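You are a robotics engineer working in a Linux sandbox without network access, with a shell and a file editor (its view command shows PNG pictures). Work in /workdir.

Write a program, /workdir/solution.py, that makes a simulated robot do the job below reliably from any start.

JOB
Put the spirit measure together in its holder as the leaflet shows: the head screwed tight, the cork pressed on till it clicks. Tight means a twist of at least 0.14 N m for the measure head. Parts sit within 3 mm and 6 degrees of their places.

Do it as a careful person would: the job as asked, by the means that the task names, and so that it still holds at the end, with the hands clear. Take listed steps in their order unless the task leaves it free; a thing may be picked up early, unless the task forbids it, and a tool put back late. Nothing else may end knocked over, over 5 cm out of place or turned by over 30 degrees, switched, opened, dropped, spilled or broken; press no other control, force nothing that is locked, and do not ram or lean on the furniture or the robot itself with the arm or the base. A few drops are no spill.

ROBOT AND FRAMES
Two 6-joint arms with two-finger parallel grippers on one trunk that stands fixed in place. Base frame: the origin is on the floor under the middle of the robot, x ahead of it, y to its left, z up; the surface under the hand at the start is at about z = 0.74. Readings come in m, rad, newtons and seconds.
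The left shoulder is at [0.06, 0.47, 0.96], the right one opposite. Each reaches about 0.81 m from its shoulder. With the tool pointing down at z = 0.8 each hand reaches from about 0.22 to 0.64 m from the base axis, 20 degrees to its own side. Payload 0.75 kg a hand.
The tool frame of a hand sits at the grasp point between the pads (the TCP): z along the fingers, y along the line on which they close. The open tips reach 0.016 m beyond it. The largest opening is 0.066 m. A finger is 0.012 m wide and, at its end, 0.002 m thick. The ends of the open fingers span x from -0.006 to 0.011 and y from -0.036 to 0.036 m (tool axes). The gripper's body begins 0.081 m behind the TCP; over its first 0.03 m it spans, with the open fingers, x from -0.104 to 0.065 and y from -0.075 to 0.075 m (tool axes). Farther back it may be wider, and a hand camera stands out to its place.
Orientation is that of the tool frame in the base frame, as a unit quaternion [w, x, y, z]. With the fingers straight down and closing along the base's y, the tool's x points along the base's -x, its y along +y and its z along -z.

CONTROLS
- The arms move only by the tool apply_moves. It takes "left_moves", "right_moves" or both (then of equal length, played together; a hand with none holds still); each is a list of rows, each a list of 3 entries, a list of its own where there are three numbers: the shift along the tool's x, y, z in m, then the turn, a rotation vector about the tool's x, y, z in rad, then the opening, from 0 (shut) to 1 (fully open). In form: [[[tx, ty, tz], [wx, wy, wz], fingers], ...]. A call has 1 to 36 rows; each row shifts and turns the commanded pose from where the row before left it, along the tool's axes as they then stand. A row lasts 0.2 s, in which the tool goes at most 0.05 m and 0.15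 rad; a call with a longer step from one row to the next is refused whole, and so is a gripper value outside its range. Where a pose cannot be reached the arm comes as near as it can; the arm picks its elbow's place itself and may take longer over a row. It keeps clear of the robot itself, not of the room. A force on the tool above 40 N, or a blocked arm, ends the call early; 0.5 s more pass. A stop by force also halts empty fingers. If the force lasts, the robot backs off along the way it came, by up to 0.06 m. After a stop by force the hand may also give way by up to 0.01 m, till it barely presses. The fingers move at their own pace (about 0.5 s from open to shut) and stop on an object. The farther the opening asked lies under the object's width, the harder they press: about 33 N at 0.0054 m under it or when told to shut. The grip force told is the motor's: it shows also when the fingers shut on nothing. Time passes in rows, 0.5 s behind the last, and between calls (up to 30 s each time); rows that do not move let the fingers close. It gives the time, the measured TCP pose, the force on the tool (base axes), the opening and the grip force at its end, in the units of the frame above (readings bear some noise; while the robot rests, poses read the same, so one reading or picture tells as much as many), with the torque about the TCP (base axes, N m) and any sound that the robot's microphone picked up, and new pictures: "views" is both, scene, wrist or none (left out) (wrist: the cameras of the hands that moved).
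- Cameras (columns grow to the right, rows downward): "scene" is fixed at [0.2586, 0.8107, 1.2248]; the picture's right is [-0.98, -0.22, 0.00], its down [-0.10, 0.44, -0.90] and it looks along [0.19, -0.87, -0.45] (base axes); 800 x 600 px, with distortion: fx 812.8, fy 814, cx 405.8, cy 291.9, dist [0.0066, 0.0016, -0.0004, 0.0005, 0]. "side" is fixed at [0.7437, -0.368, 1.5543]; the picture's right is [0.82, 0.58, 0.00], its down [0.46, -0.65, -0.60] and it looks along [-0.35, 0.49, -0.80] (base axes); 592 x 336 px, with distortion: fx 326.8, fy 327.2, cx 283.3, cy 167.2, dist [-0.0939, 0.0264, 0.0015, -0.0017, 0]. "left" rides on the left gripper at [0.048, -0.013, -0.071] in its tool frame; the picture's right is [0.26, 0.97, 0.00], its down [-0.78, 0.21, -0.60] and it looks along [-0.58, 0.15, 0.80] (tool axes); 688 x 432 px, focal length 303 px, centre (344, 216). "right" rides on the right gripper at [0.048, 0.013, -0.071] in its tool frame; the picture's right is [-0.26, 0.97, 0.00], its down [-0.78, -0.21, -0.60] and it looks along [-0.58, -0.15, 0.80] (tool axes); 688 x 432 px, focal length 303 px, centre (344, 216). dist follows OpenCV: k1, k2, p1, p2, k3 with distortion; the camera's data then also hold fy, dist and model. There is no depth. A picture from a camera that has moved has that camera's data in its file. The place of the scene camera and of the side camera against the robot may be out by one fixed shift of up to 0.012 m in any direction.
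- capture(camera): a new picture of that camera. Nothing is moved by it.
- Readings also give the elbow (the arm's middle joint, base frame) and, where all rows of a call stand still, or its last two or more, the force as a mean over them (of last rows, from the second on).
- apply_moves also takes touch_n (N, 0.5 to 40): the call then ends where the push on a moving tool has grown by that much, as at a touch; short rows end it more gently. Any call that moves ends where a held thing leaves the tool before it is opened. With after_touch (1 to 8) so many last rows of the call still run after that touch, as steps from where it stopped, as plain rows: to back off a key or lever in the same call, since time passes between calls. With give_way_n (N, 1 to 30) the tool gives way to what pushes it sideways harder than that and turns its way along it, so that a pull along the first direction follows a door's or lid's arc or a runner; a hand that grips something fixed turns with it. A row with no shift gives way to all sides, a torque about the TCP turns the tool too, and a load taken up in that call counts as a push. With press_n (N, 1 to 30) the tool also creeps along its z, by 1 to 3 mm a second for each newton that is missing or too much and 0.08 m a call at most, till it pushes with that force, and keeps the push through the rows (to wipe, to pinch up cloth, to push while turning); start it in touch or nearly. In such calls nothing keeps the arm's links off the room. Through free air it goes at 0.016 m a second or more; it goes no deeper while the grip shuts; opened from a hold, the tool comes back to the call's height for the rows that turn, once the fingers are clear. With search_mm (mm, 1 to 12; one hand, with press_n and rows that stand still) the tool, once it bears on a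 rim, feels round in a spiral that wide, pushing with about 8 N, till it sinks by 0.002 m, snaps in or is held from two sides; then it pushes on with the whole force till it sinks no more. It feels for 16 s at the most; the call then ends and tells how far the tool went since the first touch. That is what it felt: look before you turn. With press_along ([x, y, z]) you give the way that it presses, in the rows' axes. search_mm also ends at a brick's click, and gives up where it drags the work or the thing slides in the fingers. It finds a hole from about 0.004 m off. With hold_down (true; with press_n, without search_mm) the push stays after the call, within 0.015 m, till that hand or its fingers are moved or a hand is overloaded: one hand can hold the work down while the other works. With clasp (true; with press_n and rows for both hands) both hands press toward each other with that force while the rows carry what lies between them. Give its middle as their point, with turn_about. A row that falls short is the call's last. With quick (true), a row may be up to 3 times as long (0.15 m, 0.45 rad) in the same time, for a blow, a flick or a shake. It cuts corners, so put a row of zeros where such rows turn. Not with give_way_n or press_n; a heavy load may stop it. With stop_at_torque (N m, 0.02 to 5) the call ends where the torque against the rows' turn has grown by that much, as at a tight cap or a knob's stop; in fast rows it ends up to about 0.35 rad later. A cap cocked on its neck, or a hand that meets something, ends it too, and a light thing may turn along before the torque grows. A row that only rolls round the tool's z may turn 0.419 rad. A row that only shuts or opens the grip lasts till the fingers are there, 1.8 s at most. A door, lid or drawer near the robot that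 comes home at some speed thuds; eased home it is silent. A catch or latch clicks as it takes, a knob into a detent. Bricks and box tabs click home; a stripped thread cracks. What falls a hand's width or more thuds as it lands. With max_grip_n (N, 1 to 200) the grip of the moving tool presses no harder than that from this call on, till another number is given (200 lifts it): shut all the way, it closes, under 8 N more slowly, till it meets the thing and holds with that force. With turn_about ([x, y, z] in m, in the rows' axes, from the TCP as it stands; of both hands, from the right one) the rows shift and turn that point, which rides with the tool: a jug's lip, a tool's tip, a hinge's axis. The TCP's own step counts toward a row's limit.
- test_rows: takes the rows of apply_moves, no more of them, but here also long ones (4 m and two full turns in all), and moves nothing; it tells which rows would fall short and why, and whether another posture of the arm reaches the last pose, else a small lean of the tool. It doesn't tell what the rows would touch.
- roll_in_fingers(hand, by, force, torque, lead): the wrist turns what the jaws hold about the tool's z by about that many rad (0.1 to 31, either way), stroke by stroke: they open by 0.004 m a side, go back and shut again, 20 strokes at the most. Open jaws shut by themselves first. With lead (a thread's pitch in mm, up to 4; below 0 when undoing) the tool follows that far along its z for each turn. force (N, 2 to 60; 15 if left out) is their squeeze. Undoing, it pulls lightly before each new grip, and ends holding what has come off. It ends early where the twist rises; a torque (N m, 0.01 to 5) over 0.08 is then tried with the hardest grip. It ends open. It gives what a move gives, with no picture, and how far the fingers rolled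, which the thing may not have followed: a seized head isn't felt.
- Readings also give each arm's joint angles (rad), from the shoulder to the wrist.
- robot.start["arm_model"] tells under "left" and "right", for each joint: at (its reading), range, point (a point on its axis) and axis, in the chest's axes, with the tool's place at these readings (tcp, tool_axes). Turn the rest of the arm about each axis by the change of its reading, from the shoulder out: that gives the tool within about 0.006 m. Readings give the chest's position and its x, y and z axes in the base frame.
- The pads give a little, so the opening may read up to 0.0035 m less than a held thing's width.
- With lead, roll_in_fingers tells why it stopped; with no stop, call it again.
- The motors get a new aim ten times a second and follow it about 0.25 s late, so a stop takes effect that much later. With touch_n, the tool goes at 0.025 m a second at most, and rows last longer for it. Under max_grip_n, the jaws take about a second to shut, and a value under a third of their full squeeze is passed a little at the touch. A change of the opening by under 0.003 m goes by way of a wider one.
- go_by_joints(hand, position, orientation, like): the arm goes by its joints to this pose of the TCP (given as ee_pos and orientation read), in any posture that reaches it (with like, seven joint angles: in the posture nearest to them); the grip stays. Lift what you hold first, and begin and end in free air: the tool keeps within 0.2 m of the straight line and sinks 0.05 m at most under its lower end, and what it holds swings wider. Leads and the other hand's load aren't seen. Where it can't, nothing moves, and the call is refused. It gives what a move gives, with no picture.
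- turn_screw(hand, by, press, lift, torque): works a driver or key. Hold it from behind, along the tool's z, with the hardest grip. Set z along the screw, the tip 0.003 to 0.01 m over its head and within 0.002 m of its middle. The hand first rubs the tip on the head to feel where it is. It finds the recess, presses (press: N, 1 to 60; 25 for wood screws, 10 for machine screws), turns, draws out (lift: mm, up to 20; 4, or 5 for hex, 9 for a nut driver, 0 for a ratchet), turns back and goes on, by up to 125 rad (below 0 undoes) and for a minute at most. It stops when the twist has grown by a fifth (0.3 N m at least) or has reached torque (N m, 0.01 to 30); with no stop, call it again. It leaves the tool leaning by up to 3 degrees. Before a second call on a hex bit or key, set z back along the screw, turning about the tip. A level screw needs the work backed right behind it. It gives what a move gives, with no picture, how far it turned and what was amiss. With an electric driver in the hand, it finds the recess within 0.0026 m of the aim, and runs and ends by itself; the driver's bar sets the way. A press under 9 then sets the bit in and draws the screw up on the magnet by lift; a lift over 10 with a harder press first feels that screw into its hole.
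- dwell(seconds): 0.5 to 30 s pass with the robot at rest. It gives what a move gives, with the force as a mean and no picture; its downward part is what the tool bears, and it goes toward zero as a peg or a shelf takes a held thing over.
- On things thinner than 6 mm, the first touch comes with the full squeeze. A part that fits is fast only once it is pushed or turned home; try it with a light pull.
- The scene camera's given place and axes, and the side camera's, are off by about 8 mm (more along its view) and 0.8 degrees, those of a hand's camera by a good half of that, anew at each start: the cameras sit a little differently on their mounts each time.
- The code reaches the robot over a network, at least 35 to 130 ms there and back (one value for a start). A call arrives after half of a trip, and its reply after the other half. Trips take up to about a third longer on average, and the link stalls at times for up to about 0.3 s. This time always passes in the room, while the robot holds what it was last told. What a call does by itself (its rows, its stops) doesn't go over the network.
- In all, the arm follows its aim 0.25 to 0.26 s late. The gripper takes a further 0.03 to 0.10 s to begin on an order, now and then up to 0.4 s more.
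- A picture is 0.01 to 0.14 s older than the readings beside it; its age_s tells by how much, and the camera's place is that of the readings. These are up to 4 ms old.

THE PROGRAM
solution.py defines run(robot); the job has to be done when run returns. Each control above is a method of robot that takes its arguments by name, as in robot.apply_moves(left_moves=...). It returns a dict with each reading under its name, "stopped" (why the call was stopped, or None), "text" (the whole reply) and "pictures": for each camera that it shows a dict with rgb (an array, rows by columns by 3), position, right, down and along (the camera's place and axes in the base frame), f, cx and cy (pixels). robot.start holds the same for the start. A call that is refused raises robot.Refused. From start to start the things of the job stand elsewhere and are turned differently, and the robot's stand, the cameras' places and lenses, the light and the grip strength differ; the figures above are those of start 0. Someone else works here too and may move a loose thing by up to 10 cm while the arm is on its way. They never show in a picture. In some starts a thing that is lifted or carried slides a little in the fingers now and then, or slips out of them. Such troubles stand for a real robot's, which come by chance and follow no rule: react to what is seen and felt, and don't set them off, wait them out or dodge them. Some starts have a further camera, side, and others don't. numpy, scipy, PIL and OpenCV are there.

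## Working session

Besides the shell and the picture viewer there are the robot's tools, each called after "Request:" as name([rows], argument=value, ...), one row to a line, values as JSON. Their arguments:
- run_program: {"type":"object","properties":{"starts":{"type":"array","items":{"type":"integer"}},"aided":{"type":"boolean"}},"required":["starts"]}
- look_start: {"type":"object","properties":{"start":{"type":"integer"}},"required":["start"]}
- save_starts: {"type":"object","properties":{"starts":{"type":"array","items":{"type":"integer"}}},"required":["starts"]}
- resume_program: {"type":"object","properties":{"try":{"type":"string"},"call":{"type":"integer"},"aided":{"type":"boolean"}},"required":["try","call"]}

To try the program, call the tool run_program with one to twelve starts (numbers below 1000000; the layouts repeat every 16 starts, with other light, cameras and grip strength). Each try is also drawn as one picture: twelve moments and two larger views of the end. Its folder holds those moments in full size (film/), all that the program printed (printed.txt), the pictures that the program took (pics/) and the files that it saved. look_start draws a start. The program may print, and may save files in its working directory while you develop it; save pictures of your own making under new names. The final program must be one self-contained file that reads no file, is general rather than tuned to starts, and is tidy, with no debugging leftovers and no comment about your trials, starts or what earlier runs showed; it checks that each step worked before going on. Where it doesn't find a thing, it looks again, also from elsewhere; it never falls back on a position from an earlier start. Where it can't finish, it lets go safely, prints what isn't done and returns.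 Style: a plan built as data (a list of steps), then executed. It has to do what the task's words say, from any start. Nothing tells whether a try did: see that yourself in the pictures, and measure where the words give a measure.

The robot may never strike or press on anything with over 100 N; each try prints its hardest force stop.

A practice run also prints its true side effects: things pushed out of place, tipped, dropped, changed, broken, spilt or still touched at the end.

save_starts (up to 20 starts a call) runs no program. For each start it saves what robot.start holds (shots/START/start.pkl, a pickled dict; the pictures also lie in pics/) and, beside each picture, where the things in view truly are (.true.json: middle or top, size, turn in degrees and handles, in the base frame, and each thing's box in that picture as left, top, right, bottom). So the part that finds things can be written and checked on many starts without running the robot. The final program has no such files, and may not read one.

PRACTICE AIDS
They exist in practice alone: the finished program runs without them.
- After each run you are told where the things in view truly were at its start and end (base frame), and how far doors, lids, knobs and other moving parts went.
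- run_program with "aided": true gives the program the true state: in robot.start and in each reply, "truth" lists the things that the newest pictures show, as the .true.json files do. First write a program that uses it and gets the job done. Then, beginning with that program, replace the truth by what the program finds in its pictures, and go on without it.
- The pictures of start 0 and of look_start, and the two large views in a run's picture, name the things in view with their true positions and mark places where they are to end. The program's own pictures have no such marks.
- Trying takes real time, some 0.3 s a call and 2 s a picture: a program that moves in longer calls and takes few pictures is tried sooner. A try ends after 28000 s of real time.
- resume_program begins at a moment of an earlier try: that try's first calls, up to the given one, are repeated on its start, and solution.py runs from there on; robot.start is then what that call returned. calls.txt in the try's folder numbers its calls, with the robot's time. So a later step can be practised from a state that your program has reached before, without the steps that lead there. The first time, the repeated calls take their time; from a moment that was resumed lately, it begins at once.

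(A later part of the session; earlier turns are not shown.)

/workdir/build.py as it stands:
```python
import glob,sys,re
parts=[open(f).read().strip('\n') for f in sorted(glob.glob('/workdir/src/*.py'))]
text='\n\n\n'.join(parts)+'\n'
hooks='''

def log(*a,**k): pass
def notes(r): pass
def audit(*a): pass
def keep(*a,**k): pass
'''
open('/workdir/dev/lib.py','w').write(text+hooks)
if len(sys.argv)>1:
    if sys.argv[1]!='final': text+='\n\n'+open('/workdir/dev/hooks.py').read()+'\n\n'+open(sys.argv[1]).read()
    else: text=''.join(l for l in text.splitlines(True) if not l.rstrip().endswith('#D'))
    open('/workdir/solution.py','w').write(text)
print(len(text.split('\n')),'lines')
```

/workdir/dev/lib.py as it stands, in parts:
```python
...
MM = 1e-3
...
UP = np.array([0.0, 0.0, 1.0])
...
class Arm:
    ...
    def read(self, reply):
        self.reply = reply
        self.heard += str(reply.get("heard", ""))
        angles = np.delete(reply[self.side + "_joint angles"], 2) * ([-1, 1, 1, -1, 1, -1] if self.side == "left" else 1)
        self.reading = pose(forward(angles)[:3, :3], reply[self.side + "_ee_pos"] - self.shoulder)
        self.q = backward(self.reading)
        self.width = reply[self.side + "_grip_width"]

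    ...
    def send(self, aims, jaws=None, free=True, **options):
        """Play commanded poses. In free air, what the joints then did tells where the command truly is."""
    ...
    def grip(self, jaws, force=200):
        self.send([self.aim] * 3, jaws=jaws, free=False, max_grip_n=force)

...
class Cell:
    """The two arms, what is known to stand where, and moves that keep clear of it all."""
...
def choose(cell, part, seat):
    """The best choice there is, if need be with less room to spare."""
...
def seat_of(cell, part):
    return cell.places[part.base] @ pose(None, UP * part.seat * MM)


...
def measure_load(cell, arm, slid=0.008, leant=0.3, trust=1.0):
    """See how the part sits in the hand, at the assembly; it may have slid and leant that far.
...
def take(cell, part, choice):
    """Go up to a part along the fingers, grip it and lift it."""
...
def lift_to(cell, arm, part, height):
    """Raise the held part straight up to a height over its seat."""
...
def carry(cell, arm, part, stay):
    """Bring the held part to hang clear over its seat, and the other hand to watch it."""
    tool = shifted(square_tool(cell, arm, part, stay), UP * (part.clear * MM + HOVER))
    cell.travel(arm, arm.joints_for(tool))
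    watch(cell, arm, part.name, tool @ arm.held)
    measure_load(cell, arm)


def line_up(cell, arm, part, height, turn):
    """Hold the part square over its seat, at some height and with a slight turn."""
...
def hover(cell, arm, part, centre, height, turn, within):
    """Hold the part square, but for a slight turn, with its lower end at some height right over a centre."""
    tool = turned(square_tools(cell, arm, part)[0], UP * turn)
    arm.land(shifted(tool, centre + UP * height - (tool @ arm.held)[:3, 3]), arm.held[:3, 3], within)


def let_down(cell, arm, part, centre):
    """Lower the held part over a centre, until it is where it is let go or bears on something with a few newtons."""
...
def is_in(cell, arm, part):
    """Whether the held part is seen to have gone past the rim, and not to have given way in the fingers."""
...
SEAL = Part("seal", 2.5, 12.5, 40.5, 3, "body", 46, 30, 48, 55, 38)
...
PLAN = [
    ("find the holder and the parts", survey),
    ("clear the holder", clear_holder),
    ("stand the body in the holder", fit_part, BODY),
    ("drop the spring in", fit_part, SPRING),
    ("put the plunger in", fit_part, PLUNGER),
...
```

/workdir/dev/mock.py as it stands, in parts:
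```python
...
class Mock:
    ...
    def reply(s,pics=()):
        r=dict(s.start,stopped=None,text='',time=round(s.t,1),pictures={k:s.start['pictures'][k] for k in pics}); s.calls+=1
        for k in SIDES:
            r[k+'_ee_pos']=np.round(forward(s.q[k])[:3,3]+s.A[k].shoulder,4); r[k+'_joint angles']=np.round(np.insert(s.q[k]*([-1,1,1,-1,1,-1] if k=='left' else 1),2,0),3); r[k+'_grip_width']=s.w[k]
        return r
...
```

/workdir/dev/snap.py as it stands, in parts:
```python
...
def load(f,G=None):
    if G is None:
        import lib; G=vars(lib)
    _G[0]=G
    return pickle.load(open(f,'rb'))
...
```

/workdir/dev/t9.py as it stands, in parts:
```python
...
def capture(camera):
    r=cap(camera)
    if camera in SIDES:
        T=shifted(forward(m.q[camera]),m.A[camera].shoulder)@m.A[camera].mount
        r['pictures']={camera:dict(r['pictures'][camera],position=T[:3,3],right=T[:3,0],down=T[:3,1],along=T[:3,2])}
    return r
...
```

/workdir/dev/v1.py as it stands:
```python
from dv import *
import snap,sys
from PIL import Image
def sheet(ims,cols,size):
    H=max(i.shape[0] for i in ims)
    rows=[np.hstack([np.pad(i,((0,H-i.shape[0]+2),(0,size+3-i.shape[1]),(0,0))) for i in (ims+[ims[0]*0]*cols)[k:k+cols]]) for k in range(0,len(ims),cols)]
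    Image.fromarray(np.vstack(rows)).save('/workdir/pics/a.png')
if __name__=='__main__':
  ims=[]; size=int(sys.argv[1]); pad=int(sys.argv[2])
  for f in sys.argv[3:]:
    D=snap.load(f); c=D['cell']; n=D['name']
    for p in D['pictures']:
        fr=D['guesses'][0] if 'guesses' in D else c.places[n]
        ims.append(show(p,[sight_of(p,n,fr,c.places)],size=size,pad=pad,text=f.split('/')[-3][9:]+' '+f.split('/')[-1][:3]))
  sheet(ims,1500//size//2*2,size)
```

```bash
cd /workdir; for s in 51 61 55; do echo == $s; awk '/^FIT seal/{f=1} /^FIT chamber/{exit} f' runs/028_start$s/log.txt | grep -vE '^  (land|watch|line_up|sight)' | sed 's/anchors.*|/|/' | cut -c1-150 | head -36; done
```

```text
== 51
FIT seal right 0.48 tilt 0.73 t 304.1
  grip seal True 0.0413 2.7
  | seal 0.72 157/193 35/47 moved [ 1.5 -0.1  1.8] axis [-0.04  0.03] size [-0.4  0.7]
   TRUE seal [0.528, 0.029, 0.866] -115.0 3 err [-3.3  3.4 -0.9] body err [-5.3  3.2  0. ] 0
  | seal 0.64 156/193 28/50 moved [ 0.4  0.1 -0.2] axis [-0. -0.] size [-1.   0.2]
   TRUE seal [0.529, 0.029, 0.851] -115.0 0 err [-3.6  4.5 -0.9] body err [-5.3  3.2  0. ] 0
STOP right stopped in row 1 (right hand): the held thing left the tool; the commanded pose is now the measured one []
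SLIPPED
  | seal 0.28 22/89 44/130 moved [ 0.7  0.  43.5] axis [0.02 0.03] size [-0.6 -1.5]
  | seal 0.62 36/64 102/132 moved [-1.  -1.2 -1. ] axis [-0.55 -0.16] size [0.2 0.4]
   TRUE seal [0.529, 0.028, 0.841] -102.0 37 err [-6.7  3.6  0.1] body err [-6.3  4.2  0. ] 0
SEATED (array([-1. , -1.2, 45. ]), 0.61)
FIT seal left 0.38 tilt 0.48 t 378.4
  grip seal True 0.0405 2.5
  | seal 0.63 126/180 32/47 moved [-1.9  1.5  3.2] axis [0.01 0.01] size [0.9 0.9]
   TRUE seal [0.529, 0.032, 0.869] -143.0 1 err [-5.4  3.9 -1.2] body err [-5.3  4.2  0. ] 0
  | seal 0.62 125/178 28/42 moved [ 0.5 -0.5 -0.4] axis [-0.01  0.01] size [0.  0.6]
   TRUE seal [0.53, 0.03, 0.851] -143.0 0 err [-5.1  3.6 -1. ] body err [-5.3  4.2  0. ] 0
  down 13 0.7,-0.5,54,0 1.0,-0.1,49,-1 1.2,-0.2,45,0 0.7,0.4,41,0 0.4,0.7,37,-0 0.4,0.4,35,1 0.4,0.6,30,1 0.4,0.6,30,1
  | seal 0.67 74/118 32/35 moved [-0.3 -0.7  0.9] axis [-0.06  0.06] size [0.9 0.1]
   TRUE seal [0.53, 0.031, 0.827] -143.0 6 err [-5.5  3.   0.3] body err [-5.3  2.2  0. ] 0
  in True [ 0.2 -0.1 31.4] axis [-0.05  0.05] t 454.5
  | seal 0.65 40/52 17/22 moved [-0.1 -0.1  0.2] axis [-0.01  0.  ] size [-0.8 -0. ]
  | seal 0.19 16/125 25/90 moved [-1.  -0.5 -2.4] axis [ 0.02 -0.  ] size [0.2 0.7]
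   TRUE seal [0.53, 0.03, 0.796] -144.0 0 err [-5.4  3.2  0.7] body err [-5.3  2.2  0. ] 0
SEATED (array([-0.1, -0.1,  0.2]), 0.01)
CHECK step 6 call 279 t 461.1 cpu 63
== 61
FIT seal right 0.5 tilt 0.73 t 409.4
  grip seal True 0.0403 4.1
  | seal 0.69 140/186 24/30 moved [-3.4 -2.   3.8] axis [-0. -0.] size [3.1 1. ]
   TRUE seal [0.478, 0.076, 0.86] -124.0 1 err [-2.6 -1.1 -0.6] body err [-2.3 -0.8  0. ] 0
  | seal 0.68 139/179 22/30 moved [ 0.5 -0.1  0.1] axis [ 0.01 -0.  ] size [3.2 1.2]
   TRUE seal [0.483, 0.079, 0.85] -124.0 1 err [-2.8 -1.5 -0.4] body err [-2.3 -0.8  0. ] 0
  down 13 0.3,-0.7,52,-0 1.3,-0.8,49,0 2.5,-0.1,48,3 1.0,0.5,44,4 -1.1,-0.7,37,1 -1.7,-0.1,32,-0 -1.4,-0.3,31,3 -1.4,-0.3,31,3
  | seal 0.14 19/115 4/28 moved [-1.   1.4  2. ] axis [0.06 0.11] size [-0.2  0.1]
   TRUE seal [0.481, 0.08, 0.839] -128.0 27 err [ -3.6  -0.4 -10.3] body err [-2.3 -1.8  0. ] 0
  in False [-1.4 -0.3 31.4] axis [ 0. -0.] t 476.1
  | seal 0.09 21/187 1/28 moved [ 0.7 -1.3  2.1] axis [0.04 0.03] size [0.6 0.1]
   TRUE seal [0.48, 0.077, 0.866] -127.0 26 err [ -1.9  -4.3 -10.5] body err [-2.3 -1.8  0. ] 0
  | seal 0.18 27/177 8/32 moved [1.6 1.1 1.9] axis [-0.01 -0.02] size [0.  0.1]
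   TRUE seal [0.484, 0.08, 0.871] -127.0 26 err [ -1.1  -1.1 -11.4] body err [-2.3 -1.8  0. ] 0
  | seal 0.13 20/167 5/32 moved [ 0.3  1.7 -1.1] axis [0.02 0.02] size [-0.4 -0.5]
   TRUE seal [0.482, 0.08, 0.863] -127.0 26 err [ -2.1  -0.5 -13.8] body err [-2.3 -1.8  0. ] 0
SLIPPED
  | seal 0.39 18/49 37/74 moved [-0.1  0.1  2.4] axis [ 0.01 -0.02] size [-1.7 -2.1]
  | seal 0.73 41/57 99/113 moved [ 2.1  0.1 -1.8] axis [ 0.44 -0.1 ] size [0.8 2. ]
   TRUE seal [0.482, 0.08, 0.841] -122.0 26 err [-1.1 -0.9 -0.6] body err [-2.3 -1.8  0. ] 0
SEATED (array([ 2.1,  0.1, 44.2]), 0.47)
FIT seal left 0.23 tilt 0.6 t 509.7
  grip seal True 0.0399 3.3
  | seal 0.58 140/189 16/32 moved [ 0.2  0.8 -0.4] axis [-0.01  0.  ] size [0.7 1.2]
   TRUE seal [0.48, 0.082, 0.868] 176.0 0 err [-2.1 -1.6 -1. ] body err [-2.3 -1.8  0. ] 0
  | seal 0.58 137/189 15/29 moved [ 0.4 -0.   0.4] axis [-0. -0.] size [-0.1  0.5]
   TRUE seal [0.478, 0.081, 0.852] 176.0 0 err [-1.4 -2.1 -0.2] body err [-2.3 -1.8  0. ] 0
  down 15 -0.2,0.3,52,0 -0.8,0.7,48,0 -0.1,0.2,47,3 1.2,-0.0,45,5 2.4,-0.5,43,8 -0.1,-0.7,40,7 0.1,-0.6,39,9 -2.1,0.9,31,1 -2.1,0.9,31,1
  | seal 0.22 22/101 9/33 moved [ 0.  -5.5  3. ] axis [0.   0.01] size [0.4 0.1]
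   TRUE seal [0.477, 0.081, 0.841] -176.0 29 err [ -2.2  -5.8 -10.1] body err [-1.3 -0.8  0. ] 1
  in False [-2.1  0.9 31.4] axis [-0.    0.01] t 561.5
  | seal 0.2 45/194 7/38 moved [ 1.5 -3.4 10.9] axis [-0.01  0.28] size [-1.3 -0.3]
   TRUE seal [0.477, 0.078, 0.869] -177.0 27 err [-0.8 -1.9 -2.4] body err [-1.3 -0.8  0. ] 0
  | seal 0.15 19/183 9/37 moved [ 0.9 -1.6 -2.4] axis [-0.02  0.02] size [-2.  -0.2]
   TRUE seal [0.478, 0.081, 0.865] -177.0 30 err [ -1.2  -2.5 -15.6] body err [-1.3 -0.8  0. ] 0
  down 12 -0.2,0.1,52,0 0.1,0.1,48,0 -0.8,1.0,43,-1 -0.7,0.7,38,-2 -0.2,0.3,35,-1 0.1,0.2,32,-0 0.5,-0.1,29,-1
== 55
FIT seal right 0.79 tilt 0.6 t 599.8
  creep blocked 3.7
  grip seal False 0.0622 0.0
LOST seal
find again seal [np.float64(0.5911854085307511)] [[ 0.      0.      1.    ]
 [ 0.4445 -0.1734  0.758 ]]
FIT seal right 0.46 tilt 0.6 t 637.2
  grip seal True 0.0411 3.7
  | seal 0.63 121/174 30/43 moved [-1.1  2.2  2.9] axis [-0.   -0.02] size [3.8 0. ]
   TRUE seal [0.477, 0.081, 0.862] -152.0 1 err [ 0.6 -5.6 -0.6] body err [ 1.  -5.7  0. ] 0
  | seal 0.63 123/173 31/46 moved [0.2 0.2 0.1] axis [0. 0.] size [ 3.3 -0.8]
   TRUE seal [0.479, 0.079, 0.851] -151.0 1 err [ 1.4 -5.3  0.4] body err [ 1.  -5.7  0. ] 0
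  down 15 -0.1,-0.1,53,0 0.2,-0.0,49,-0 0.1,-0.3,46,1 0.3,-0.0,43,2 0.1,-0.0,40,2 0.2,0.5,36,3 0.7,0.5,35,6 0.9,0.4,31,6 0.9,0.4,31,6
  | seal 0.68 82/116 26/30 moved [0.6 0.4 3.7] axis [-0.19 -0.23] size [2.2 0.1]
   TRUE seal [0.48, 0.079, 0.831] -150.0 18 err [ 1.2 -5.1 -0.6] body err [ 1.  -4.7  0. ] 0
  in False [ 1.5  0.9 35. ] axis [-0.19 -0.23] t 688.4
  | seal 0.56 121/180 23/42 moved [-0.4 -0.1 -0.8] axis [-0.17 -0.19] size [ 3.5 -0.3]
   TRUE seal [0.481, 0.079, 0.854] -150.0 15 err [ 0.7 -5.6 -0.8] body err [ 1.  -4.7  0. ] 0
BAD GRIP the seal sits badly in the hand
PUT DOWN seal [0.3613 0.0042 0.7497] [-0.0036 -0.0279]
FIT seal left 1.21 tilt 0.23 t 710.5
  grip seal True 0.0401 3.6
  | seal 0.54 147/203 23/52 moved [ 2.5 -1.   1.2] axis [ 0. -0.] size [-0.3  0.2]
   TRUE seal [0.484, 0.079, 0.863] -144.0 0 err [ 1.2 -5.5 -0.7] body err [ 1.  -4.7  0. ] 0
  | seal 0.57 141/203 28/52 moved [-0.1  0.4  0.3] axis [-0.  0.] size [ 0.3 -0.8]
   TRUE seal [0.479, 0.08, 0.854] -144.0 0 err [ 1.1 -4.4 -1.1] body err [ 1.  -4.7  0. ] 0
  down 12 -0.1,-0.0,54,-0 -0.7,0.5,49,-1 -0.4,0.4,46,1 -0.0,0.2,42,0 0.3,0.4,37,0 0.3,-0.1,34,0 0.5,-0.2,31,-0
  | seal 0.63 95/141 29/40 moved [-0.1 -0.7  0.2] axis [ 0.   -0.01] size [-0.3  1.1]
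   TRUE seal [0.48, 0.079, 0.828] -144.0 0 err [ 1.6 -5.  -0.4] body err [ 1.  -5.7  0. ] 0
  in True [ 0.5 -0.4 31.2] axis [ 0.   -0.01] t 759.8
  | seal 0.6 49/64 16/26 moved [-0.3  0.2  0.2] axis [-0.01 -0.01] size [-0.8 -0.6]
  | seal 0.23 24/138 26/81 moved [-1.2  0.3  0.4] axis [-0.    0.05] size [ 2.4 -0.2]
   TRUE seal [0.48, 0.079, 0.796] -144.0 0 err [ 0.6 -4.5  0.7] body err [ 1.  -5.7  0. ] 0
SEATED (array([-0.3,  0.2,  0.2]), 0.02)
CHECK step 6 call 579 t 765.8 cpu 101
```

```bash
cd /workdir; grep -i seal runs/003_start0/printed.txt runs/006_start0/printed.txt runs/010_start0/printed.txt runs/013_start2/printed.txt | cut -c1-220 | head; grep -n -i "seal" dev/exp1.py dev/grip1.py dev/tail1.py dev/tail3.py dev/tail4.py | head; cat dev/snap.py; grep CHECK runs/028_start5[058]/log.txt runs/028_start6[13]/log.txt| cut -c1-90; python -c "
import json,glob
f=sorted(glob.glob('shots/0/*/*scene*.true.json')+glob.glob('shots/0/*scene*.true.json'))[0]; print(json.dumps(json.load(open(f)))[:2500])"
```

```text
runs/003_start0/printed.txt:[{'name': 'measure body', 'centre': [0.409, 0.341, 0.787], 'size': [0.064, 0.049, 0.094], 'yaw': -67.0, 'tilt': 0, 'foot_top_z': [0.74, 0.834]}, {'name': 'measure spring', 'centre': [0.558, 0.
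runs/006_start0/printed.txt:skip seal 1.4 0.9
runs/010_start0/printed.txt:170 at seal False right t 227.4 [ 0.3863 -0.223   0.77  ] w 0.0655 0.1 F [-0.9, 0.7, -1.0] [-0.14, -0.07, -0.14] lead [ 30.8 -17.6  30.8] None []
runs/010_start0/printed.txt:181 seal -3 miss [ 12.  -14.5  58.1] right t 242.3 [0.4916 0.0815 0.9113] w 0.0 18.2 F [0.3, -11.8, 4.9] [0.63, 0.5, 0.81] lead [0. 0. 0.] None ['right hand out of reach, approached as far as 
runs/010_start0/printed.txt:182 seal -10 miss [ 12.9 -14.5  41.4] right t 244.1 [0.4927 0.0817 0.8944] w 0.0 18.3 F [1.9, -10.0, 0.7] [0.46, 0.15, 0.59] lead [0. 0. 0.] None ['right hand out of reach, approached as far a
runs/010_start0/printed.txt:183 seal -20 miss [ 13.  -14.4  43.5] right t 245.2 [0.4927 0.0817 0.8965] w 0.0 18.1 F [2.8, -8.7, 1.7] [0.5, 0.26, 0.62] lead [0. 0. 0.] None ['right hand out of reach, approached as far as 
runs/010_start0/printed.txt:184 seal -30 miss [ 13.7 -13.   41.7] right t 246.4 [0.4934 0.0831 0.8948] w 0.0 18.3 F [3.7, -9.9, 5.0] [0.64, 0.59, 0.89] lead [0. 0. 0.] None ['right hand out of reach, approached as far as
runs/013_start2/printed.txt:FAIL 4 Trouble('the seal is not to be seen')
dev/exp1.py:55:    held=x.pick(R,'seal',POS['seal'],.0025,1.25,.58,.011,force=4); x.up(R); x.snap('held seal',['right'])
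dev/exp1.py:56:    x.over(R,held,B+UP*.100,.92,.58); x.snap('over seal'); x.down(R,held,B+UP*.094,(-3,-10,-20,-30),'seal'); x.snap('in seal'); R.grip(.056); x.say(R,'open'); R.grip(OPENING); x.snap('free seal'); x.up(R)
"""dev only: light pickles of the program's state"""
import pickle,glob,cv2,numpy as np,sys,io
def _make(cls): return _G[0][cls].__new__(_G[0][cls])
_G=[None]
def _setpic(o,st):
    o.__dict__.update(st); o.image=cv2.imdecode(st['image'],-1).astype(np.float32)/64; o.cover=cv2.imdecode(st['cover'],-1).astype(np.float32)/7000; o.cover[o.cover>8.9]=9; o.maps={}
def _set(o,st): o.__dict__.update(st)
class P(pickle.Pickler):
    def reducer_override(s,o):
        n=type(o).__name__
        if isinstance(o,type) or n not in ('Picture','Arm','Cell','Choice','Part'): return NotImplemented
        st=dict(o.__dict__)
        if n=='Picture':
            st['image']=cv2.imencode('.png',(np.round(o.image*4)*16).astype(np.uint16))[1]; st['cover']=cv2.imencode('.png',(o.cover*7000).astype(np.uint16))[1]; st['maps']={}
            return _make,(n,),st,None,None,_setpic
        if 'robot' in st: st['robot']=None
        if n=='Arm':
            st['reply']={k:v for k,v in o.reply.items() if k not in('pictures','truth')}
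            if not s.full: st['view']=None
        return _make,(n,),st,None,None,_set
def dump(o,f):
    with open(f,'wb') as h: p=P(h); p.full='check' in f; p.dump(o)
def load(f,G=None):
    if G is None:
        import lib; G=vars(lib)
    _G[0]=G
    return pickle.load(open(f,'rb'))
def checkpoint(t,start,G):
    import re
    for lg in sorted(glob.glob('/workdir/runs/*/log.txt'),reverse=True):
        for m in re.finditer(r'CHECK step (\d+) call \d+ t ([\d.]+)',open(lg).read()):
            if abs(float(m[2])-t)<.5:
                D=load(glob.glob(lg[:-7]+f'keep/*_check_{m[1]}.pkl')[-1],G)
                if all(np.linalg.norm(np.subtract(D['cell'].arms[0].reply[k+'_ee_pos'],start[k+'_ee_pos']))<.004 for k in('left','right')): return D
    raise SystemExit('no checkpoint')
runs/028_start50/log.txt:CHECK step 1 call 53 t 105.2 cpu 36
runs/028_start50/log.txt:CHECK step 2 call 54 t 107.1 cpu 37
runs/028_start50/log.txt:CHECK step 3 call 168 t 252.5 cpu 55
runs/028_start50/log.txt:CHECK step 4 call 215 t 320.5 cpu 61
runs/028_start50/log.txt:CHECK step 5 call 264 t 381.0 cpu 64
runs/028_start50/log.txt:CHECK step 6 call 895 t 1138.5 cpu 114
runs/028_start50/log.txt:CHECK step 7 call 941 t 1214.3 cpu 121
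runs/028_start50/log.txt:CHECK step 8 call 984 t 1272.6 cpu 126
runs/028_start50/log.txt:CHECK step 9 call 1111 t 1510.1 cpu 130
runs/028_start50/log.txt:CHECK step 10 call 1162 t 1576.6 cpu 136
runs/028_start55/log.txt:CHECK step 1 call 51 t 108.8 cpu 37
runs/028_start55/log.txt:CHECK step 2 call 52 t 109.9 cpu 37
runs/028_start55/log.txt:CHECK step 3 call 355 t 478.2 cpu 78
runs/028_start55/log.txt:CHECK step 4 call 395 t 532.3 cpu 83
runs/028_start55/log.txt:CHECK step 5 call 444 t 599.8 cpu 88
runs/028_start55/log.txt:CHECK step 6 call 579 t 765.8 cpu 101
runs/028_start55/log.txt:CHECK step 7 call 624 t 824.5 cpu 106
runs/028_start55/log.txt:CHECK step 8 call 668 t 884.8 cpu 111
runs/028_start55/log.txt:CHECK step 9 call 795 t 1121.3 cpu 113
runs/028_start55/log.txt:CHECK step 10 call 840 t 1172.0 cpu 118
runs/028_start58/log.txt:CHECK step 1 call 52 t 110.7 cpu 38
runs/028_start58/log.txt:CHECK step 2 call 53 t 112.5 cpu 39
runs/028_start58/log.txt:CHECK step 3 call 104 t 187.9 cpu 45
runs/028_start58/log.txt:CHECK step 4 call 190 t 311.5 cpu 56
runs/028_start58/log.txt:CHECK step 5 call 239 t 380.9 cpu 60
runs/028_start58/log.txt:CHECK step 6 call 538 t 752.1 cpu 80
runs/028_start58/log.txt:CHECK step 7 call 580 t 812.4 cpu 83
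runs/028_start58/log.txt:CHECK step 8 call 621 t 867.5 cpu 88
runs/028_start61/log.txt:CHECK step 1 call 50 t 111.4 cpu 42
runs/028_start61/log.txt:CHECK step 2 call 51 t 113.9 cpu 43
runs/028_start61/log.txt:CHECK step 3 call 90 t 162.2 cpu 49
runs/028_start61/log.txt:CHECK step 4 call 238 t 351.4 cpu 61
runs/028_start61/log.txt:CHECK step 5 call 280 t 409.4 cpu 64
runs/028_start61/log.txt:CHECK step 6 call 455 t 615.2 cpu 79
runs/028_start61/log.txt:CHECK step 7 call 495 t 670.3 cpu 83
runs/028_start61/log.txt:CHECK step 8 call 532 t 717.0 cpu 88
runs/028_start61/log.txt:CHECK step 9 call 706 t 1022.4 cpu 92
runs/028_start61/log.txt:CHECK step 10 call 752 t 1083.5 cpu 97
runs/028_start63/log.txt:CHECK step 1 call 51 t 108.8 cpu 38
runs/028_start63/log.txt:CHECK step 2 call 52 t 111.2 cpu 39
runs/028_start63/log.txt:CHECK step 3 call 93 t 161.7 cpu 46
runs/028_start63/log.txt:CHECK step 4 call 339 t 462.6 cpu 66
runs/028_start63/log.txt:CHECK step 5 call 386 t 516.3 cpu 71
runs/028_start63/log.txt:CHECK step 6 call 441 t 586.5 cpu 75
runs/028_start63/log.txt:CHECK step 7 call 487 t 653.3 cpu 79
runs/028_start63/log.txt:CHECK step 8 call 528 t 711.3 cpu 83
runs/028_start63/log.txt:CHECK step 9 call 648 t 941.1 cpu 86
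runs/028_start63/log.txt:CHECK step 10 call 694 t 1002.9 cpu 91
{"time_s": 0.0, "things": [{"name": "measure body", "centre": [0.409, 0.341, 0.787], "size": [0.064, 0.049, 0.094], "yaw": -67.0, "tilt": 0, "foot_top_z": [0.74, 0.834], "box": [302, 454, 365, 583]}, {"name": "measure spring", "centre": [0.558, 0.085, 0.751], "size": [0.012, 0.011, 0.022], "yaw": 25.0, "tilt": 0, "foot_top_z": [0.74, 0.762], "box": [269, 346, 280, 367]}, {"name": "brass plunger", "centre": [0.582, -0.217, 0.763], "size": [0.012, 0.012, 0.046], "yaw": -53.0, "tilt": 0, "foot_top_z": [0.74, 0.786], "box": [330, 223, 339, 255]}, {"name": "red seal", "centre": [0.395, -0.237, 0.76], "size": [0.042, 0.042, 0.005], "yaw": -103.0, "tilt": 0, "foot_top_z": [0.758, 0.763], "box": [450, 242, 479, 257]}, {"name": "clear chamber", "centre": [0.614, 0.22, 0.758], "size": [0.042, 0.042, 0.036], "yaw": -66.0, "tilt": 0, "foot_top_z": [0.74, 0.776], "box": [147, 386, 194, 441]}, {"name": "measure head", "centre": [0.389, 0.236, 0.765], "size": [0.051, 0.051, 0.051], "yaw": 154.0, "tilt": 0, "foot_top_z": [0.74, 0.791], "box": [360, 427, 417, 494]}, {"name": "tapered cork", "centre": [0.536, -0.01, 0.752], "size": [0.025, 0.025, 0.024], "yaw": 179.0, "tilt": 0, "foot_top_z": [0.74, 0.764], "box": [310, 306, 331, 332]}, {"name": "draining board", "centre": [0.409, -0.177, 0.751], "size": [0.2, 0.07, 0.023], "yaw": -103.0, "tilt": 0, "foot_top_z": [0.74, 0.763], "box": [391, 244, 497, 316]}]}
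```

```bash
cd /workdir; cat > dev/tail7.py <<'EOF'
def ring_test(cell):
    part=SEAL; choice=choose(cell,part,seat_of(cell,part)); arm=choice.arm
    take(cell,part,choice); carry(cell,arm,part,0.0)
    for F in (3,6,10,15,22):
        arm.grip(0,F); arm.send([arm.aim]*4,free=False); p=cell.robot.capture(camera=arm.side)['pictures'][arm.side]
        cv2.imwrite(f'ring{F:02d}.png',np.asarray(p['rgb'])[...,::-1]); log('FORCE',F,arm.width,arm.reply[arm.side+'_grip_force'],notes(arm.reply)); 
        if arm.width<0.0385: break
        arm.load_width=arm.width
    measure_load(cell,arm)
    seat=seat_of(cell,part)[:3,3]; arm.allowance=UP*3*MM
    for dx,dy in ((0,0),(1,0),(-1,0),(0,1),(0,-1),(1.5,0),(0,1.5)):
        log('OFFSET',dx,dy); line_up(cell,arm,part,(part.mouth+10)*MM,0); centre=seat+np.array([dx,dy,0])*MM
        hover(cell,arm,part,centre,(part.mouth+7)*MM,0,1.2*MM); measure_load(cell,arm,0.004,0.12,0.6)
        hover(cell,arm,part,centre,(part.mouth+4.5)*MM,0,0.45*MM); let_down(cell,arm,part,centre); log('  in',is_in(cell,arm,part))
        lift_to(cell,arm,part,(part.mouth+10)*MM); measure_load(cell,arm)
def variant():
    PLAN[5:]=[('x',ring_test)]
def probe(cell): pass
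def leave(cell): pass
EOF
python build.py dev/tail7.py
```

```text
2122 lines
```

Request:
resume_program(try="028_start58", call=239, aided=true)

```text
start 58: the program crashed; ended at 381 s after 0 calls; force stops 0; side effects: none; picture: runs/029_start58/film.png
truly, at the start (base frame, m): measure body middle [0.414, -0.148, 0.787], turned 80.0 degrees; measure spring middle [0.501, -0.059, 0.751], turned -102.0 degrees; brass plunger middle [0.355, -0.153, 0.763], turned -39.0 degrees; red seal middle [0.56, -0.249, 0.76], turned -74.0 degrees; clear chamber middle [0.387, 0.336, 0.758], turned -172.0 degrees; measure head middle [0.409, 0.147, 0.765], turned -131.0 degrees; tapered cork middle [0.421, -0.215, 0.752], turned -70.0 degrees; draining board middle [0.543, -0.189, 0.751], turned -74.0 degrees; leaflet middle [0.739, -0.02, 0.873], turned -94.0 degrees
truly, at the end (base frame, m): measure body middle [0.48, 0.03, 0.795], turned 90.0 degrees; measure spring middle [0.479, 0.03, 0.805], turned -102.0 degrees; brass plunger middle [0.48, 0.03, 0.825], turned -108.0 degrees; red seal middle [0.56, -0.249, 0.76], turned -74.0 degrees; clear chamber middle [0.387, 0.336, 0.758], turned -172.0 degrees; measure head middle [0.409, 0.147, 0.765], turned -131.0 degrees; tapered cork middle [0.421, -0.215, 0.752], turned -70.0 degrees; draining board middle [0.543, -0.189, 0.751], turned -74.0 degrees; leaflet middle [0.739, -0.02, 0.873], turned -94.0 degrees
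Traceback (most recent call last):
  File "solution.py", line 2052, in run
    cell = Cell(robot)
  File "solution.py", line 738, in __init__
    self.arms = left, right = [Arm(robot, side) for side in SIDES]
                               ~~~^^^^^^^^^^^^^
  File "solution.py", line 186, in __init__
    self.mount = inverse(shifted(self.reading, self.shoulder)) @ camera_pose(robot.start["pictures"][side])
                                                                             ~~~~~~~~~~~~~~~~~~~~~~~^^^^^^
KeyError: 'left'
```

```bash
cd /workdir; python - <<'EOF'
t=open('build.py').read()
t=t.replace("if sys.argv[1]!='final': text+=","if sys.argv[1]!='final': text=text.replace('    cell = Cell(robot)\\n',''); text+=")
open('build.py','w').write(t)
EOF
python build.py dev/tail7.py
```

```text
2121 lines
```

Request:
resume_program(try="028_start58", call=239, aided=true)

```text
start 58: the program ran to its end; ended at 592 s after 175 calls; force stops 0; side effects: measure seal is still touched; picture: runs/030_start58/film.png
truly, at the start (base frame, m): measure body middle [0.414, -0.148, 0.787], turned 80.0 degrees; measure spring middle [0.501, -0.059, 0.751], turned -102.0 degrees; brass plunger middle [0.355, -0.153, 0.763], turned -39.0 degrees; red seal middle [0.56, -0.249, 0.76], turned -74.0 degrees; clear chamber middle [0.387, 0.336, 0.758], turned -172.0 degrees; measure head middle [0.409, 0.147, 0.765], turned -131.0 degrees; tapered cork middle [0.421, -0.215, 0.752], turned -70.0 degrees; draining board middle [0.543, -0.189, 0.751], turned -74.0 degrees; leaflet middle [0.739, -0.02, 0.873], turned -94.0 degrees
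truly, at the end (base frame, m): measure body middle [0.48, 0.031, 0.795], turned 90.0 degrees; brass plunger middle [0.48, 0.031, 0.825], turned -113.0 degrees; red seal middle [0.473, 0.028, 0.858], turned -91.0 degrees; clear chamber middle [0.387, 0.336, 0.758], turned -172.0 degrees; measure head middle [0.409, 0.147, 0.765], turned -131.0 degrees; tapered cork middle [0.421, -0.215, 0.752], turned -70.0 degrees; draining board middle [0.543, -0.189, 0.751], turned -74.0 degrees; leaflet middle [0.739, -0.02, 0.873], turned -94.0 degrees
Stopped: the seal sits badly in the hand. Not done: x.
t 591.4 cpu 13
```

```bash
cd /workdir; sed 's/anchors.*|/|/' runs/030_start58/log.txt | grep -vE '^  (watch|line_up|sight)' | cut -c1-170 | head -75; python - <<'EOF'
import cv2,glob,numpy as np
fs=sorted(glob.glob('/workdir/runs/030_start58/ring*.png')); print(fs)
ims=[cv2.resize(cv2.imread(f)[130:400,190:500],None,fx=1.3,fy=1.3) for f in fs]
cv2.imwrite('/tmp/a.png',np.hstack([ims[0],ims[len(ims)//2],ims[-1]]))
EOF
```

```text
  grip seal True 0.0412 2.0
  | seal 0.53 128/184 22/48 moved [0.1 0.5 0.2] axis [-0.02  0.01] size [0.1 0.4]
   TRUE seal [0.478, 0.03, 0.866] -94.0 1 err [ 1.6 -0.1 -1.3] body err [ 0.6 -0.6  0. ] 0
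FORCE 3 0.0412 2.1 []
FORCE 6 0.0409 5.6 []
FORCE 10 0.0407 9.0 []
FORCE 15 0.0405 15.6 []
FORCE 22 0.0405 19.6 []
  | seal 0.65 132/181 31/45 moved [-0.5 -0.3  0.4] axis [-0.02  0.02] size [0.9 0.2]
   TRUE seal [0.477, 0.028, 0.861] -94.0 2 err [ 1.5  0.5 -0.9] body err [ 0.6 -0.6  0. ] 0
OFFSET 0 0
  land 0.6,-0.5,2.9 -0.7,0.4,0.3 rot [-4. -1. -8.]
  | seal 0.66 133/181 32/45 moved [-0.1 -0.2 -0. ] axis [0. 0.] size [1.7 0.3]
   TRUE seal [0.477, 0.03, 0.852] -94.0 0 err [ 1.5 -0.5 -0. ] body err [ 0.6 -0.6  0. ] 0
  land 1.1,0.4,0.0 -0.6,-1.1,-1.4 -0.2,0.5,0.8 -0.3,-0.6,0.5 -0.2,-0.6,-0.5 0.0,0.5,-1.7 2.4,-1.5,1.8 -2.2,0.7,-1.1 rot [-5.  2. -2.]
  down 12 -2.2,0.7,51,0 -1.3,0.0,47,-0 1.2,0.1,47,4 4.2,0.7,47,8 2.3,1.0,47,9 -1.0,1.2,47,9 -1.0,1.2,47,9
  in False
  | seal 0.64 130/181 31/45 moved [ 0.4 -0.2  0.3] axis [0.02 0.02] size [1.7 0.5]
   TRUE seal [0.475, 0.027, 0.855] -94.0 1 err [ 1.2 -0.5 -1.1] body err [ 1.6 -0.6  0. ] 0
OFFSET 1 0
  land 0.0,1.2,0.4 rot [2. 3. 3.]
  | seal 0.58 131/181 26/49 moved [ 0.7  1.2 -0.1] axis [ 0. -0.] size [-0.4 -0. ]
   TRUE seal [0.478, 0.031, 0.852] -94.0 0 err [ 3.2  0.7 -0.3] body err [ 1.6 -0.6  0. ] 0
  land -0.6,0.9,1.6 1.0,1.0,0.1 -0.2,0.4,0.3 rot [ 6. -0.  1.]
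  down 12 -0.2,0.4,53,-0 0.4,1.0,49,0 0.3,0.5,47,2 -0.3,-0.4,42,1 -0.4,-0.4,38,1 -0.6,-0.8,32,0 -0.3,-0.3,31,1
  | seal 0.66 85/124 24/29 moved [ 0.3 -0.8 -0. ] axis [ 0.01 -0.  ] size [0.4 1.1]
   TRUE seal [0.478, 0.029, 0.829] -94.0 1 err [ 2.2 -0.6 -0.9] body err [ 1.6 -0.6  0. ] 1
  in True
  | seal 0.66 129/180 34/46 moved [-0.6 -0.3 -0. ] axis [0.03 0.03] size [1.1 0.8]
   TRUE seal [0.477, 0.027, 0.855] -94.0 2 err [ 1.7  0.1 -0.7] body err [ 0.6 -0.6  0. ] 0
OFFSET -1 0
  land 2.2,0.9,9.4 -1.1,0.9,0.2 -0.6,0.9,-0.5 rot [ 11. -10.  -3.]
  | seal 0.65 131/181 33/48 moved [ 0.1  0.4 -0.2] axis [-0.   -0.01] size [0.5 0.8]
   TRUE seal [0.476, 0.03, 0.852] -94.0 1 err [ 1.7  0.6 -1.1] body err [ 0.6 -0.6  0. ] 0
  land -0.9,0.7,0.2 -0.4,-1.7,0.6 -1.3,-0.2,-0.5 -0.2,-0.6,0.1 0.4,1.3,-0.9 1.6,-0.3,-0.0 0.0,0.3,-0.6 rot [ 13. -12.  -5.]
  down 12 0.0,0.3,52,-0 0.1,0.1,48,0 1.7,0.4,47,3 3.4,1.1,47,7 1.7,1.2,47,9 -0.4,0.9,47,9 -1.0,0.6,47,9
  in False
  | seal 0.67 133/181 36/49 moved [-0.2 -0.1 -0. ] axis [0.01 0.01] size [ 0.9 -0.1]
   TRUE seal [0.472, 0.028, 0.857] -94.0 1 err [ 1.3 -0.3 -1.1] body err [ 0.6 -0.6  0. ] 0
OFFSET 0 1
  land 1.5,0.4,-8.2 -0.8,0.9,-2.0 -0.6,0.7,0.1 rot [ 3. -4. -1.]
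  | seal 0.64 132/181 30/45 moved [ 0.   0.1 -0.2] axis [-0. -0.] size [0.8 1.2]
   TRUE seal [0.477, 0.031, 0.852] -94.0 0 err [ 1.5  0.1 -0.4] body err [ 0.6 -0.6  0. ] 0
  land 0.9,-0.3,1.1 -1.0,1.7,-0.6 1.0,-2.1,0.2 -1.4,0.5,-0.2 -0.2,1.0,0.8 0.5,1.1,0.8 1.3,-1.2,-2.0 -2.7,0.1,0.6 rot [-1. -4.  0.]
  down 13 -2.7,0.1,53,0 -1.4,-1.1,47,-2 1.0,-0.7,47,2 3.9,0.3,47,6 3.4,0.9,47,9 -0.1,0.9,47,9 -1.2,0.6,47,9 -1.2,0.6,47,9
  in False
  | seal 0.68 136/181 37/50 moved [ 0.  -0.5  0. ] axis [0.01 0.01] size [ 1.1 -0.3]
   TRUE seal [0.473, 0.031, 0.857] -94.0 1 err [ 1.2 -0.2 -0.5] body err [ 0.6 -0.6  0. ] 0
OFFSET 0 -1
  land -0.2,-2.5,1.0 0.5,-0.3,1.0 rot [ 2. -4. 10.]
  | seal 0.61 130/181 28/47 moved [0.4 0.4 0.2] axis [-0. -0.] size [0.3 0.8]
   TRUE seal [0.478, 0.029, 0.853] -93.0 0 err [ 2.  -0.4 -0.3] body err [ 0.6 -0.6  0. ] 0
  land -0.6,0.2,0.9 0.9,-0.2,0.3 -1.3,1.7,-0.2 2.5,-1.6,0.0 -0.7,0.0,-1.0 0.3,-0.3,2.0 -1.3,-0.2,-1.0 -0.3,-0.9,1.4 rot [ 2. -1.  5.]
  down 14 -0.3,-0.9,54,-0 -0.5,-1.4,47,-3 0.5,-0.9,47,1 2.4,1.0,47,5 4.7,-0.0,46,8 1.5,-0.1,46,9 0.6,-0.2,45,8 0.3,-0.1,44,8
  in False
  | seal 0.57 124/187 29/52 moved [ 0.1 -0.3  0.7] axis [-0.16 -0.22] size [ 0.1 -0.1]
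   TRUE seal [0.473, 0.028, 0.858] -91.0 16 err [ 1.3 -0.9 -0.8] body err [ 0.6 -1.6  0. ] 0
OFFSET 1.5 0
Traceback (most recent call last):
  File "solution.py", line 2056, in run
    action(cell, *arguments)
    ~~~~~~^^^^^^^^^^^^^^^^^^
  File "solution.py", line 2113, in ring_test
    log('OFFSET',dx,dy); line_up(cell,arm,part,(part.mouth+10)*MM,0); centre=seat+np.array([dx,dy,0])*MM
                         ~~~~~~~^^^^^^^^^^^^^^^^^^^^^^^^^^^^^^^^^^^^
  File "solution.py", line 1645, in line_up
    tool = turned(square_tool(cell, arm, part, 2.0), UP * turn, seat_of(cell, part)[:3, 3])
                  ~~~~~~~~~~~^^^^^^^^^^^^^^^^^^^^^^
  File "solution.py", line 1616, in square_tool
    raise BadGrip(f"the {part.name} sits badly in the hand")
<run_path>.BadGrip: the seal sits badly in the hand

['/workdir/runs/030_start58/ring03.png', '/workdir/runs/030_start58/ring06.png', '/workdir/runs/030_start58/ring10.png', '/workdir/runs/030_start58/ring15.png', '/workdir/runs/030_start58/ring22.png']
```

View /tmp/a.png

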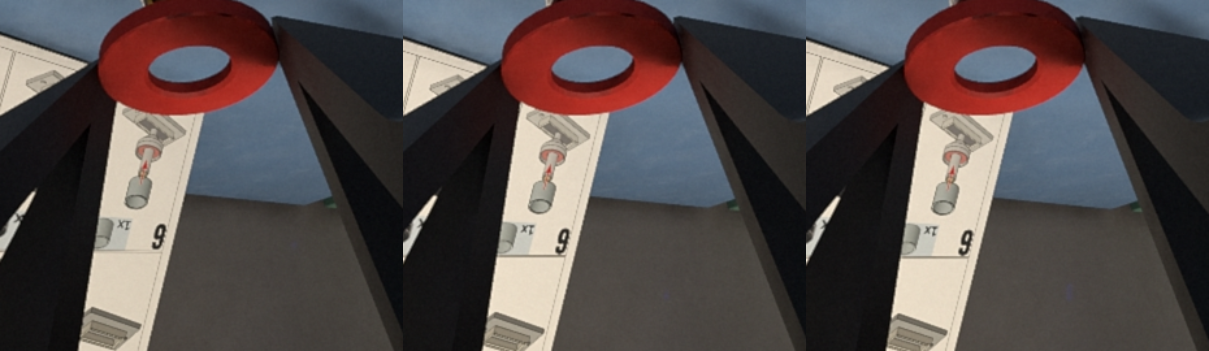

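```bash
cd /workdir; for d in runs/028_* runs/024_*; do echo "$(basename $d) $(awk '/^FIT spring/{exit} /^FIT body/{printf "| "} /TRUE body/{sub(/.*\] -?/,"",$0); } /^  in /{printf "%s ",substr($2,1,1)}' $d/log.txt) :: $(awk '/^FIT spring/{exit} /TRUE body/{printf "%d ",$6}' $d/log.txt | cut -c1-150)"; done; cat dev/v6.py | head -40; ls runs/028_start55/keep | head -20
```

```text
028_start48 | T  :: -90 -90 -90 -90 
028_start50 | | F F T  :: 90 90 87 87 87 86 89 89 89 90 
028_start51 | T  :: -91 -91 -91 -90 
028_start53 | F T  :: -91 -92 -93 -93 -91 -91 
028_start55 | F F F F F F F | F F T  :: 155 151 76 76 76 75 75 77 78 73 73 73 73 73 77 77 77 75 75 144 80 80 81 85 86 88 89 90 
028_start58 | T  :: 91 91 91 90 
028_start59 | T  :: -91 -91 -91 -91 
028_start60 | T  :: -87 -87 -89 -89 
028_start61 | T  :: -90 -90 -89 -90 
028_start63 | T  :: 91 91 91 91 
024_start17 | T  :: 89 89 89 89 
024_start20 | T  :: -89 -89 -90 -90 
024_start22 | T  :: -90 -90 -90 -90 
024_start24 | T  :: -89 -89 -89 -90 
024_start25 | F T  :: 92 92 92 92 91 90 
024_start27 | T  :: -90 -90 -90 -90 
024_start29 | T  :: -90 -90 -90 -90 
024_start30 | F F T  :: -92 -92 -93 -93 -93 -91 -90 -90 
024_start31 | T  :: 90 90 90 90 
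024_start37 | T  :: -89 -89 -90 -90 
"""rerun sight_up on kept states and draw: v6.py size run:start:nums"""
from v1 import *
import lib,v3
lib.log=lambda *a,**k: print(*a,**k)
size=int(sys.argv[1]); ims=[]
for f in v3.files(sys.argv[2:]):
    D=snap.load(f); c=D['cell']; n=D['name']; p=D['pictures'][0]; before=c.places[n]; c.picture=lambda side:p
    try: sight_up(c,p.arm,n)
    except Lost: pass
    fr=c.places[n]; print(np.degrees(bearing(before[:3,0])),np.degrees(bearing(fr[:3,0])))
    ctr=p.pixels(apply(inverse(p.pose),middle(n,fr))); half=max(.03,HEIGHT[n]*.85,RADIUS[n]*1.6)*p.focal[0]/norm(p.pose[:3,3]-middle(n,fr)); z=size/2/half
    M=np.array([[z,0,size/2-z*ctr[0]],[0,z,size/2-z*ctr[1]]]); im=cv2.warpAffine((255*(p.image/255)**.65).astype(np.uint8),M,(size,size),flags=cv2.INTER_CUBIC)
    for j,g in enumerate((fr,before)):
        for u in sight_of(p,n,g,c.places).trace(3).pixels@M[:,:2].T+M[:,2]: cv2.circle(im,(int(u[0]*16),int(u[1]*16)),9,[(0,255,0),(255,0,255)][j],-1,cv2.LINE_AA,4)
    ims.append(im)
sheet(ims,1500//size,size)
001_check_1.pkl
002_check_2.pkl
003_sight_up_body.pkl
004_sight_up_body.pkl
005_observe_body.pkl
006_observe_body.pkl
007_observe_body.pkl
008_observe_body.pkl
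009_observe_body.pkl
010_observe_body.pkl
011_observe_body.pkl
012_observe_body.pkl
013_observe_body.pkl
014_observe_body.pkl
015_observe_body.pkl
016_observe_body.pkl
017_observe_body.pkl
018_observe_body.pkl
019_observe_body.pkl
020_observe_body.pkl
```

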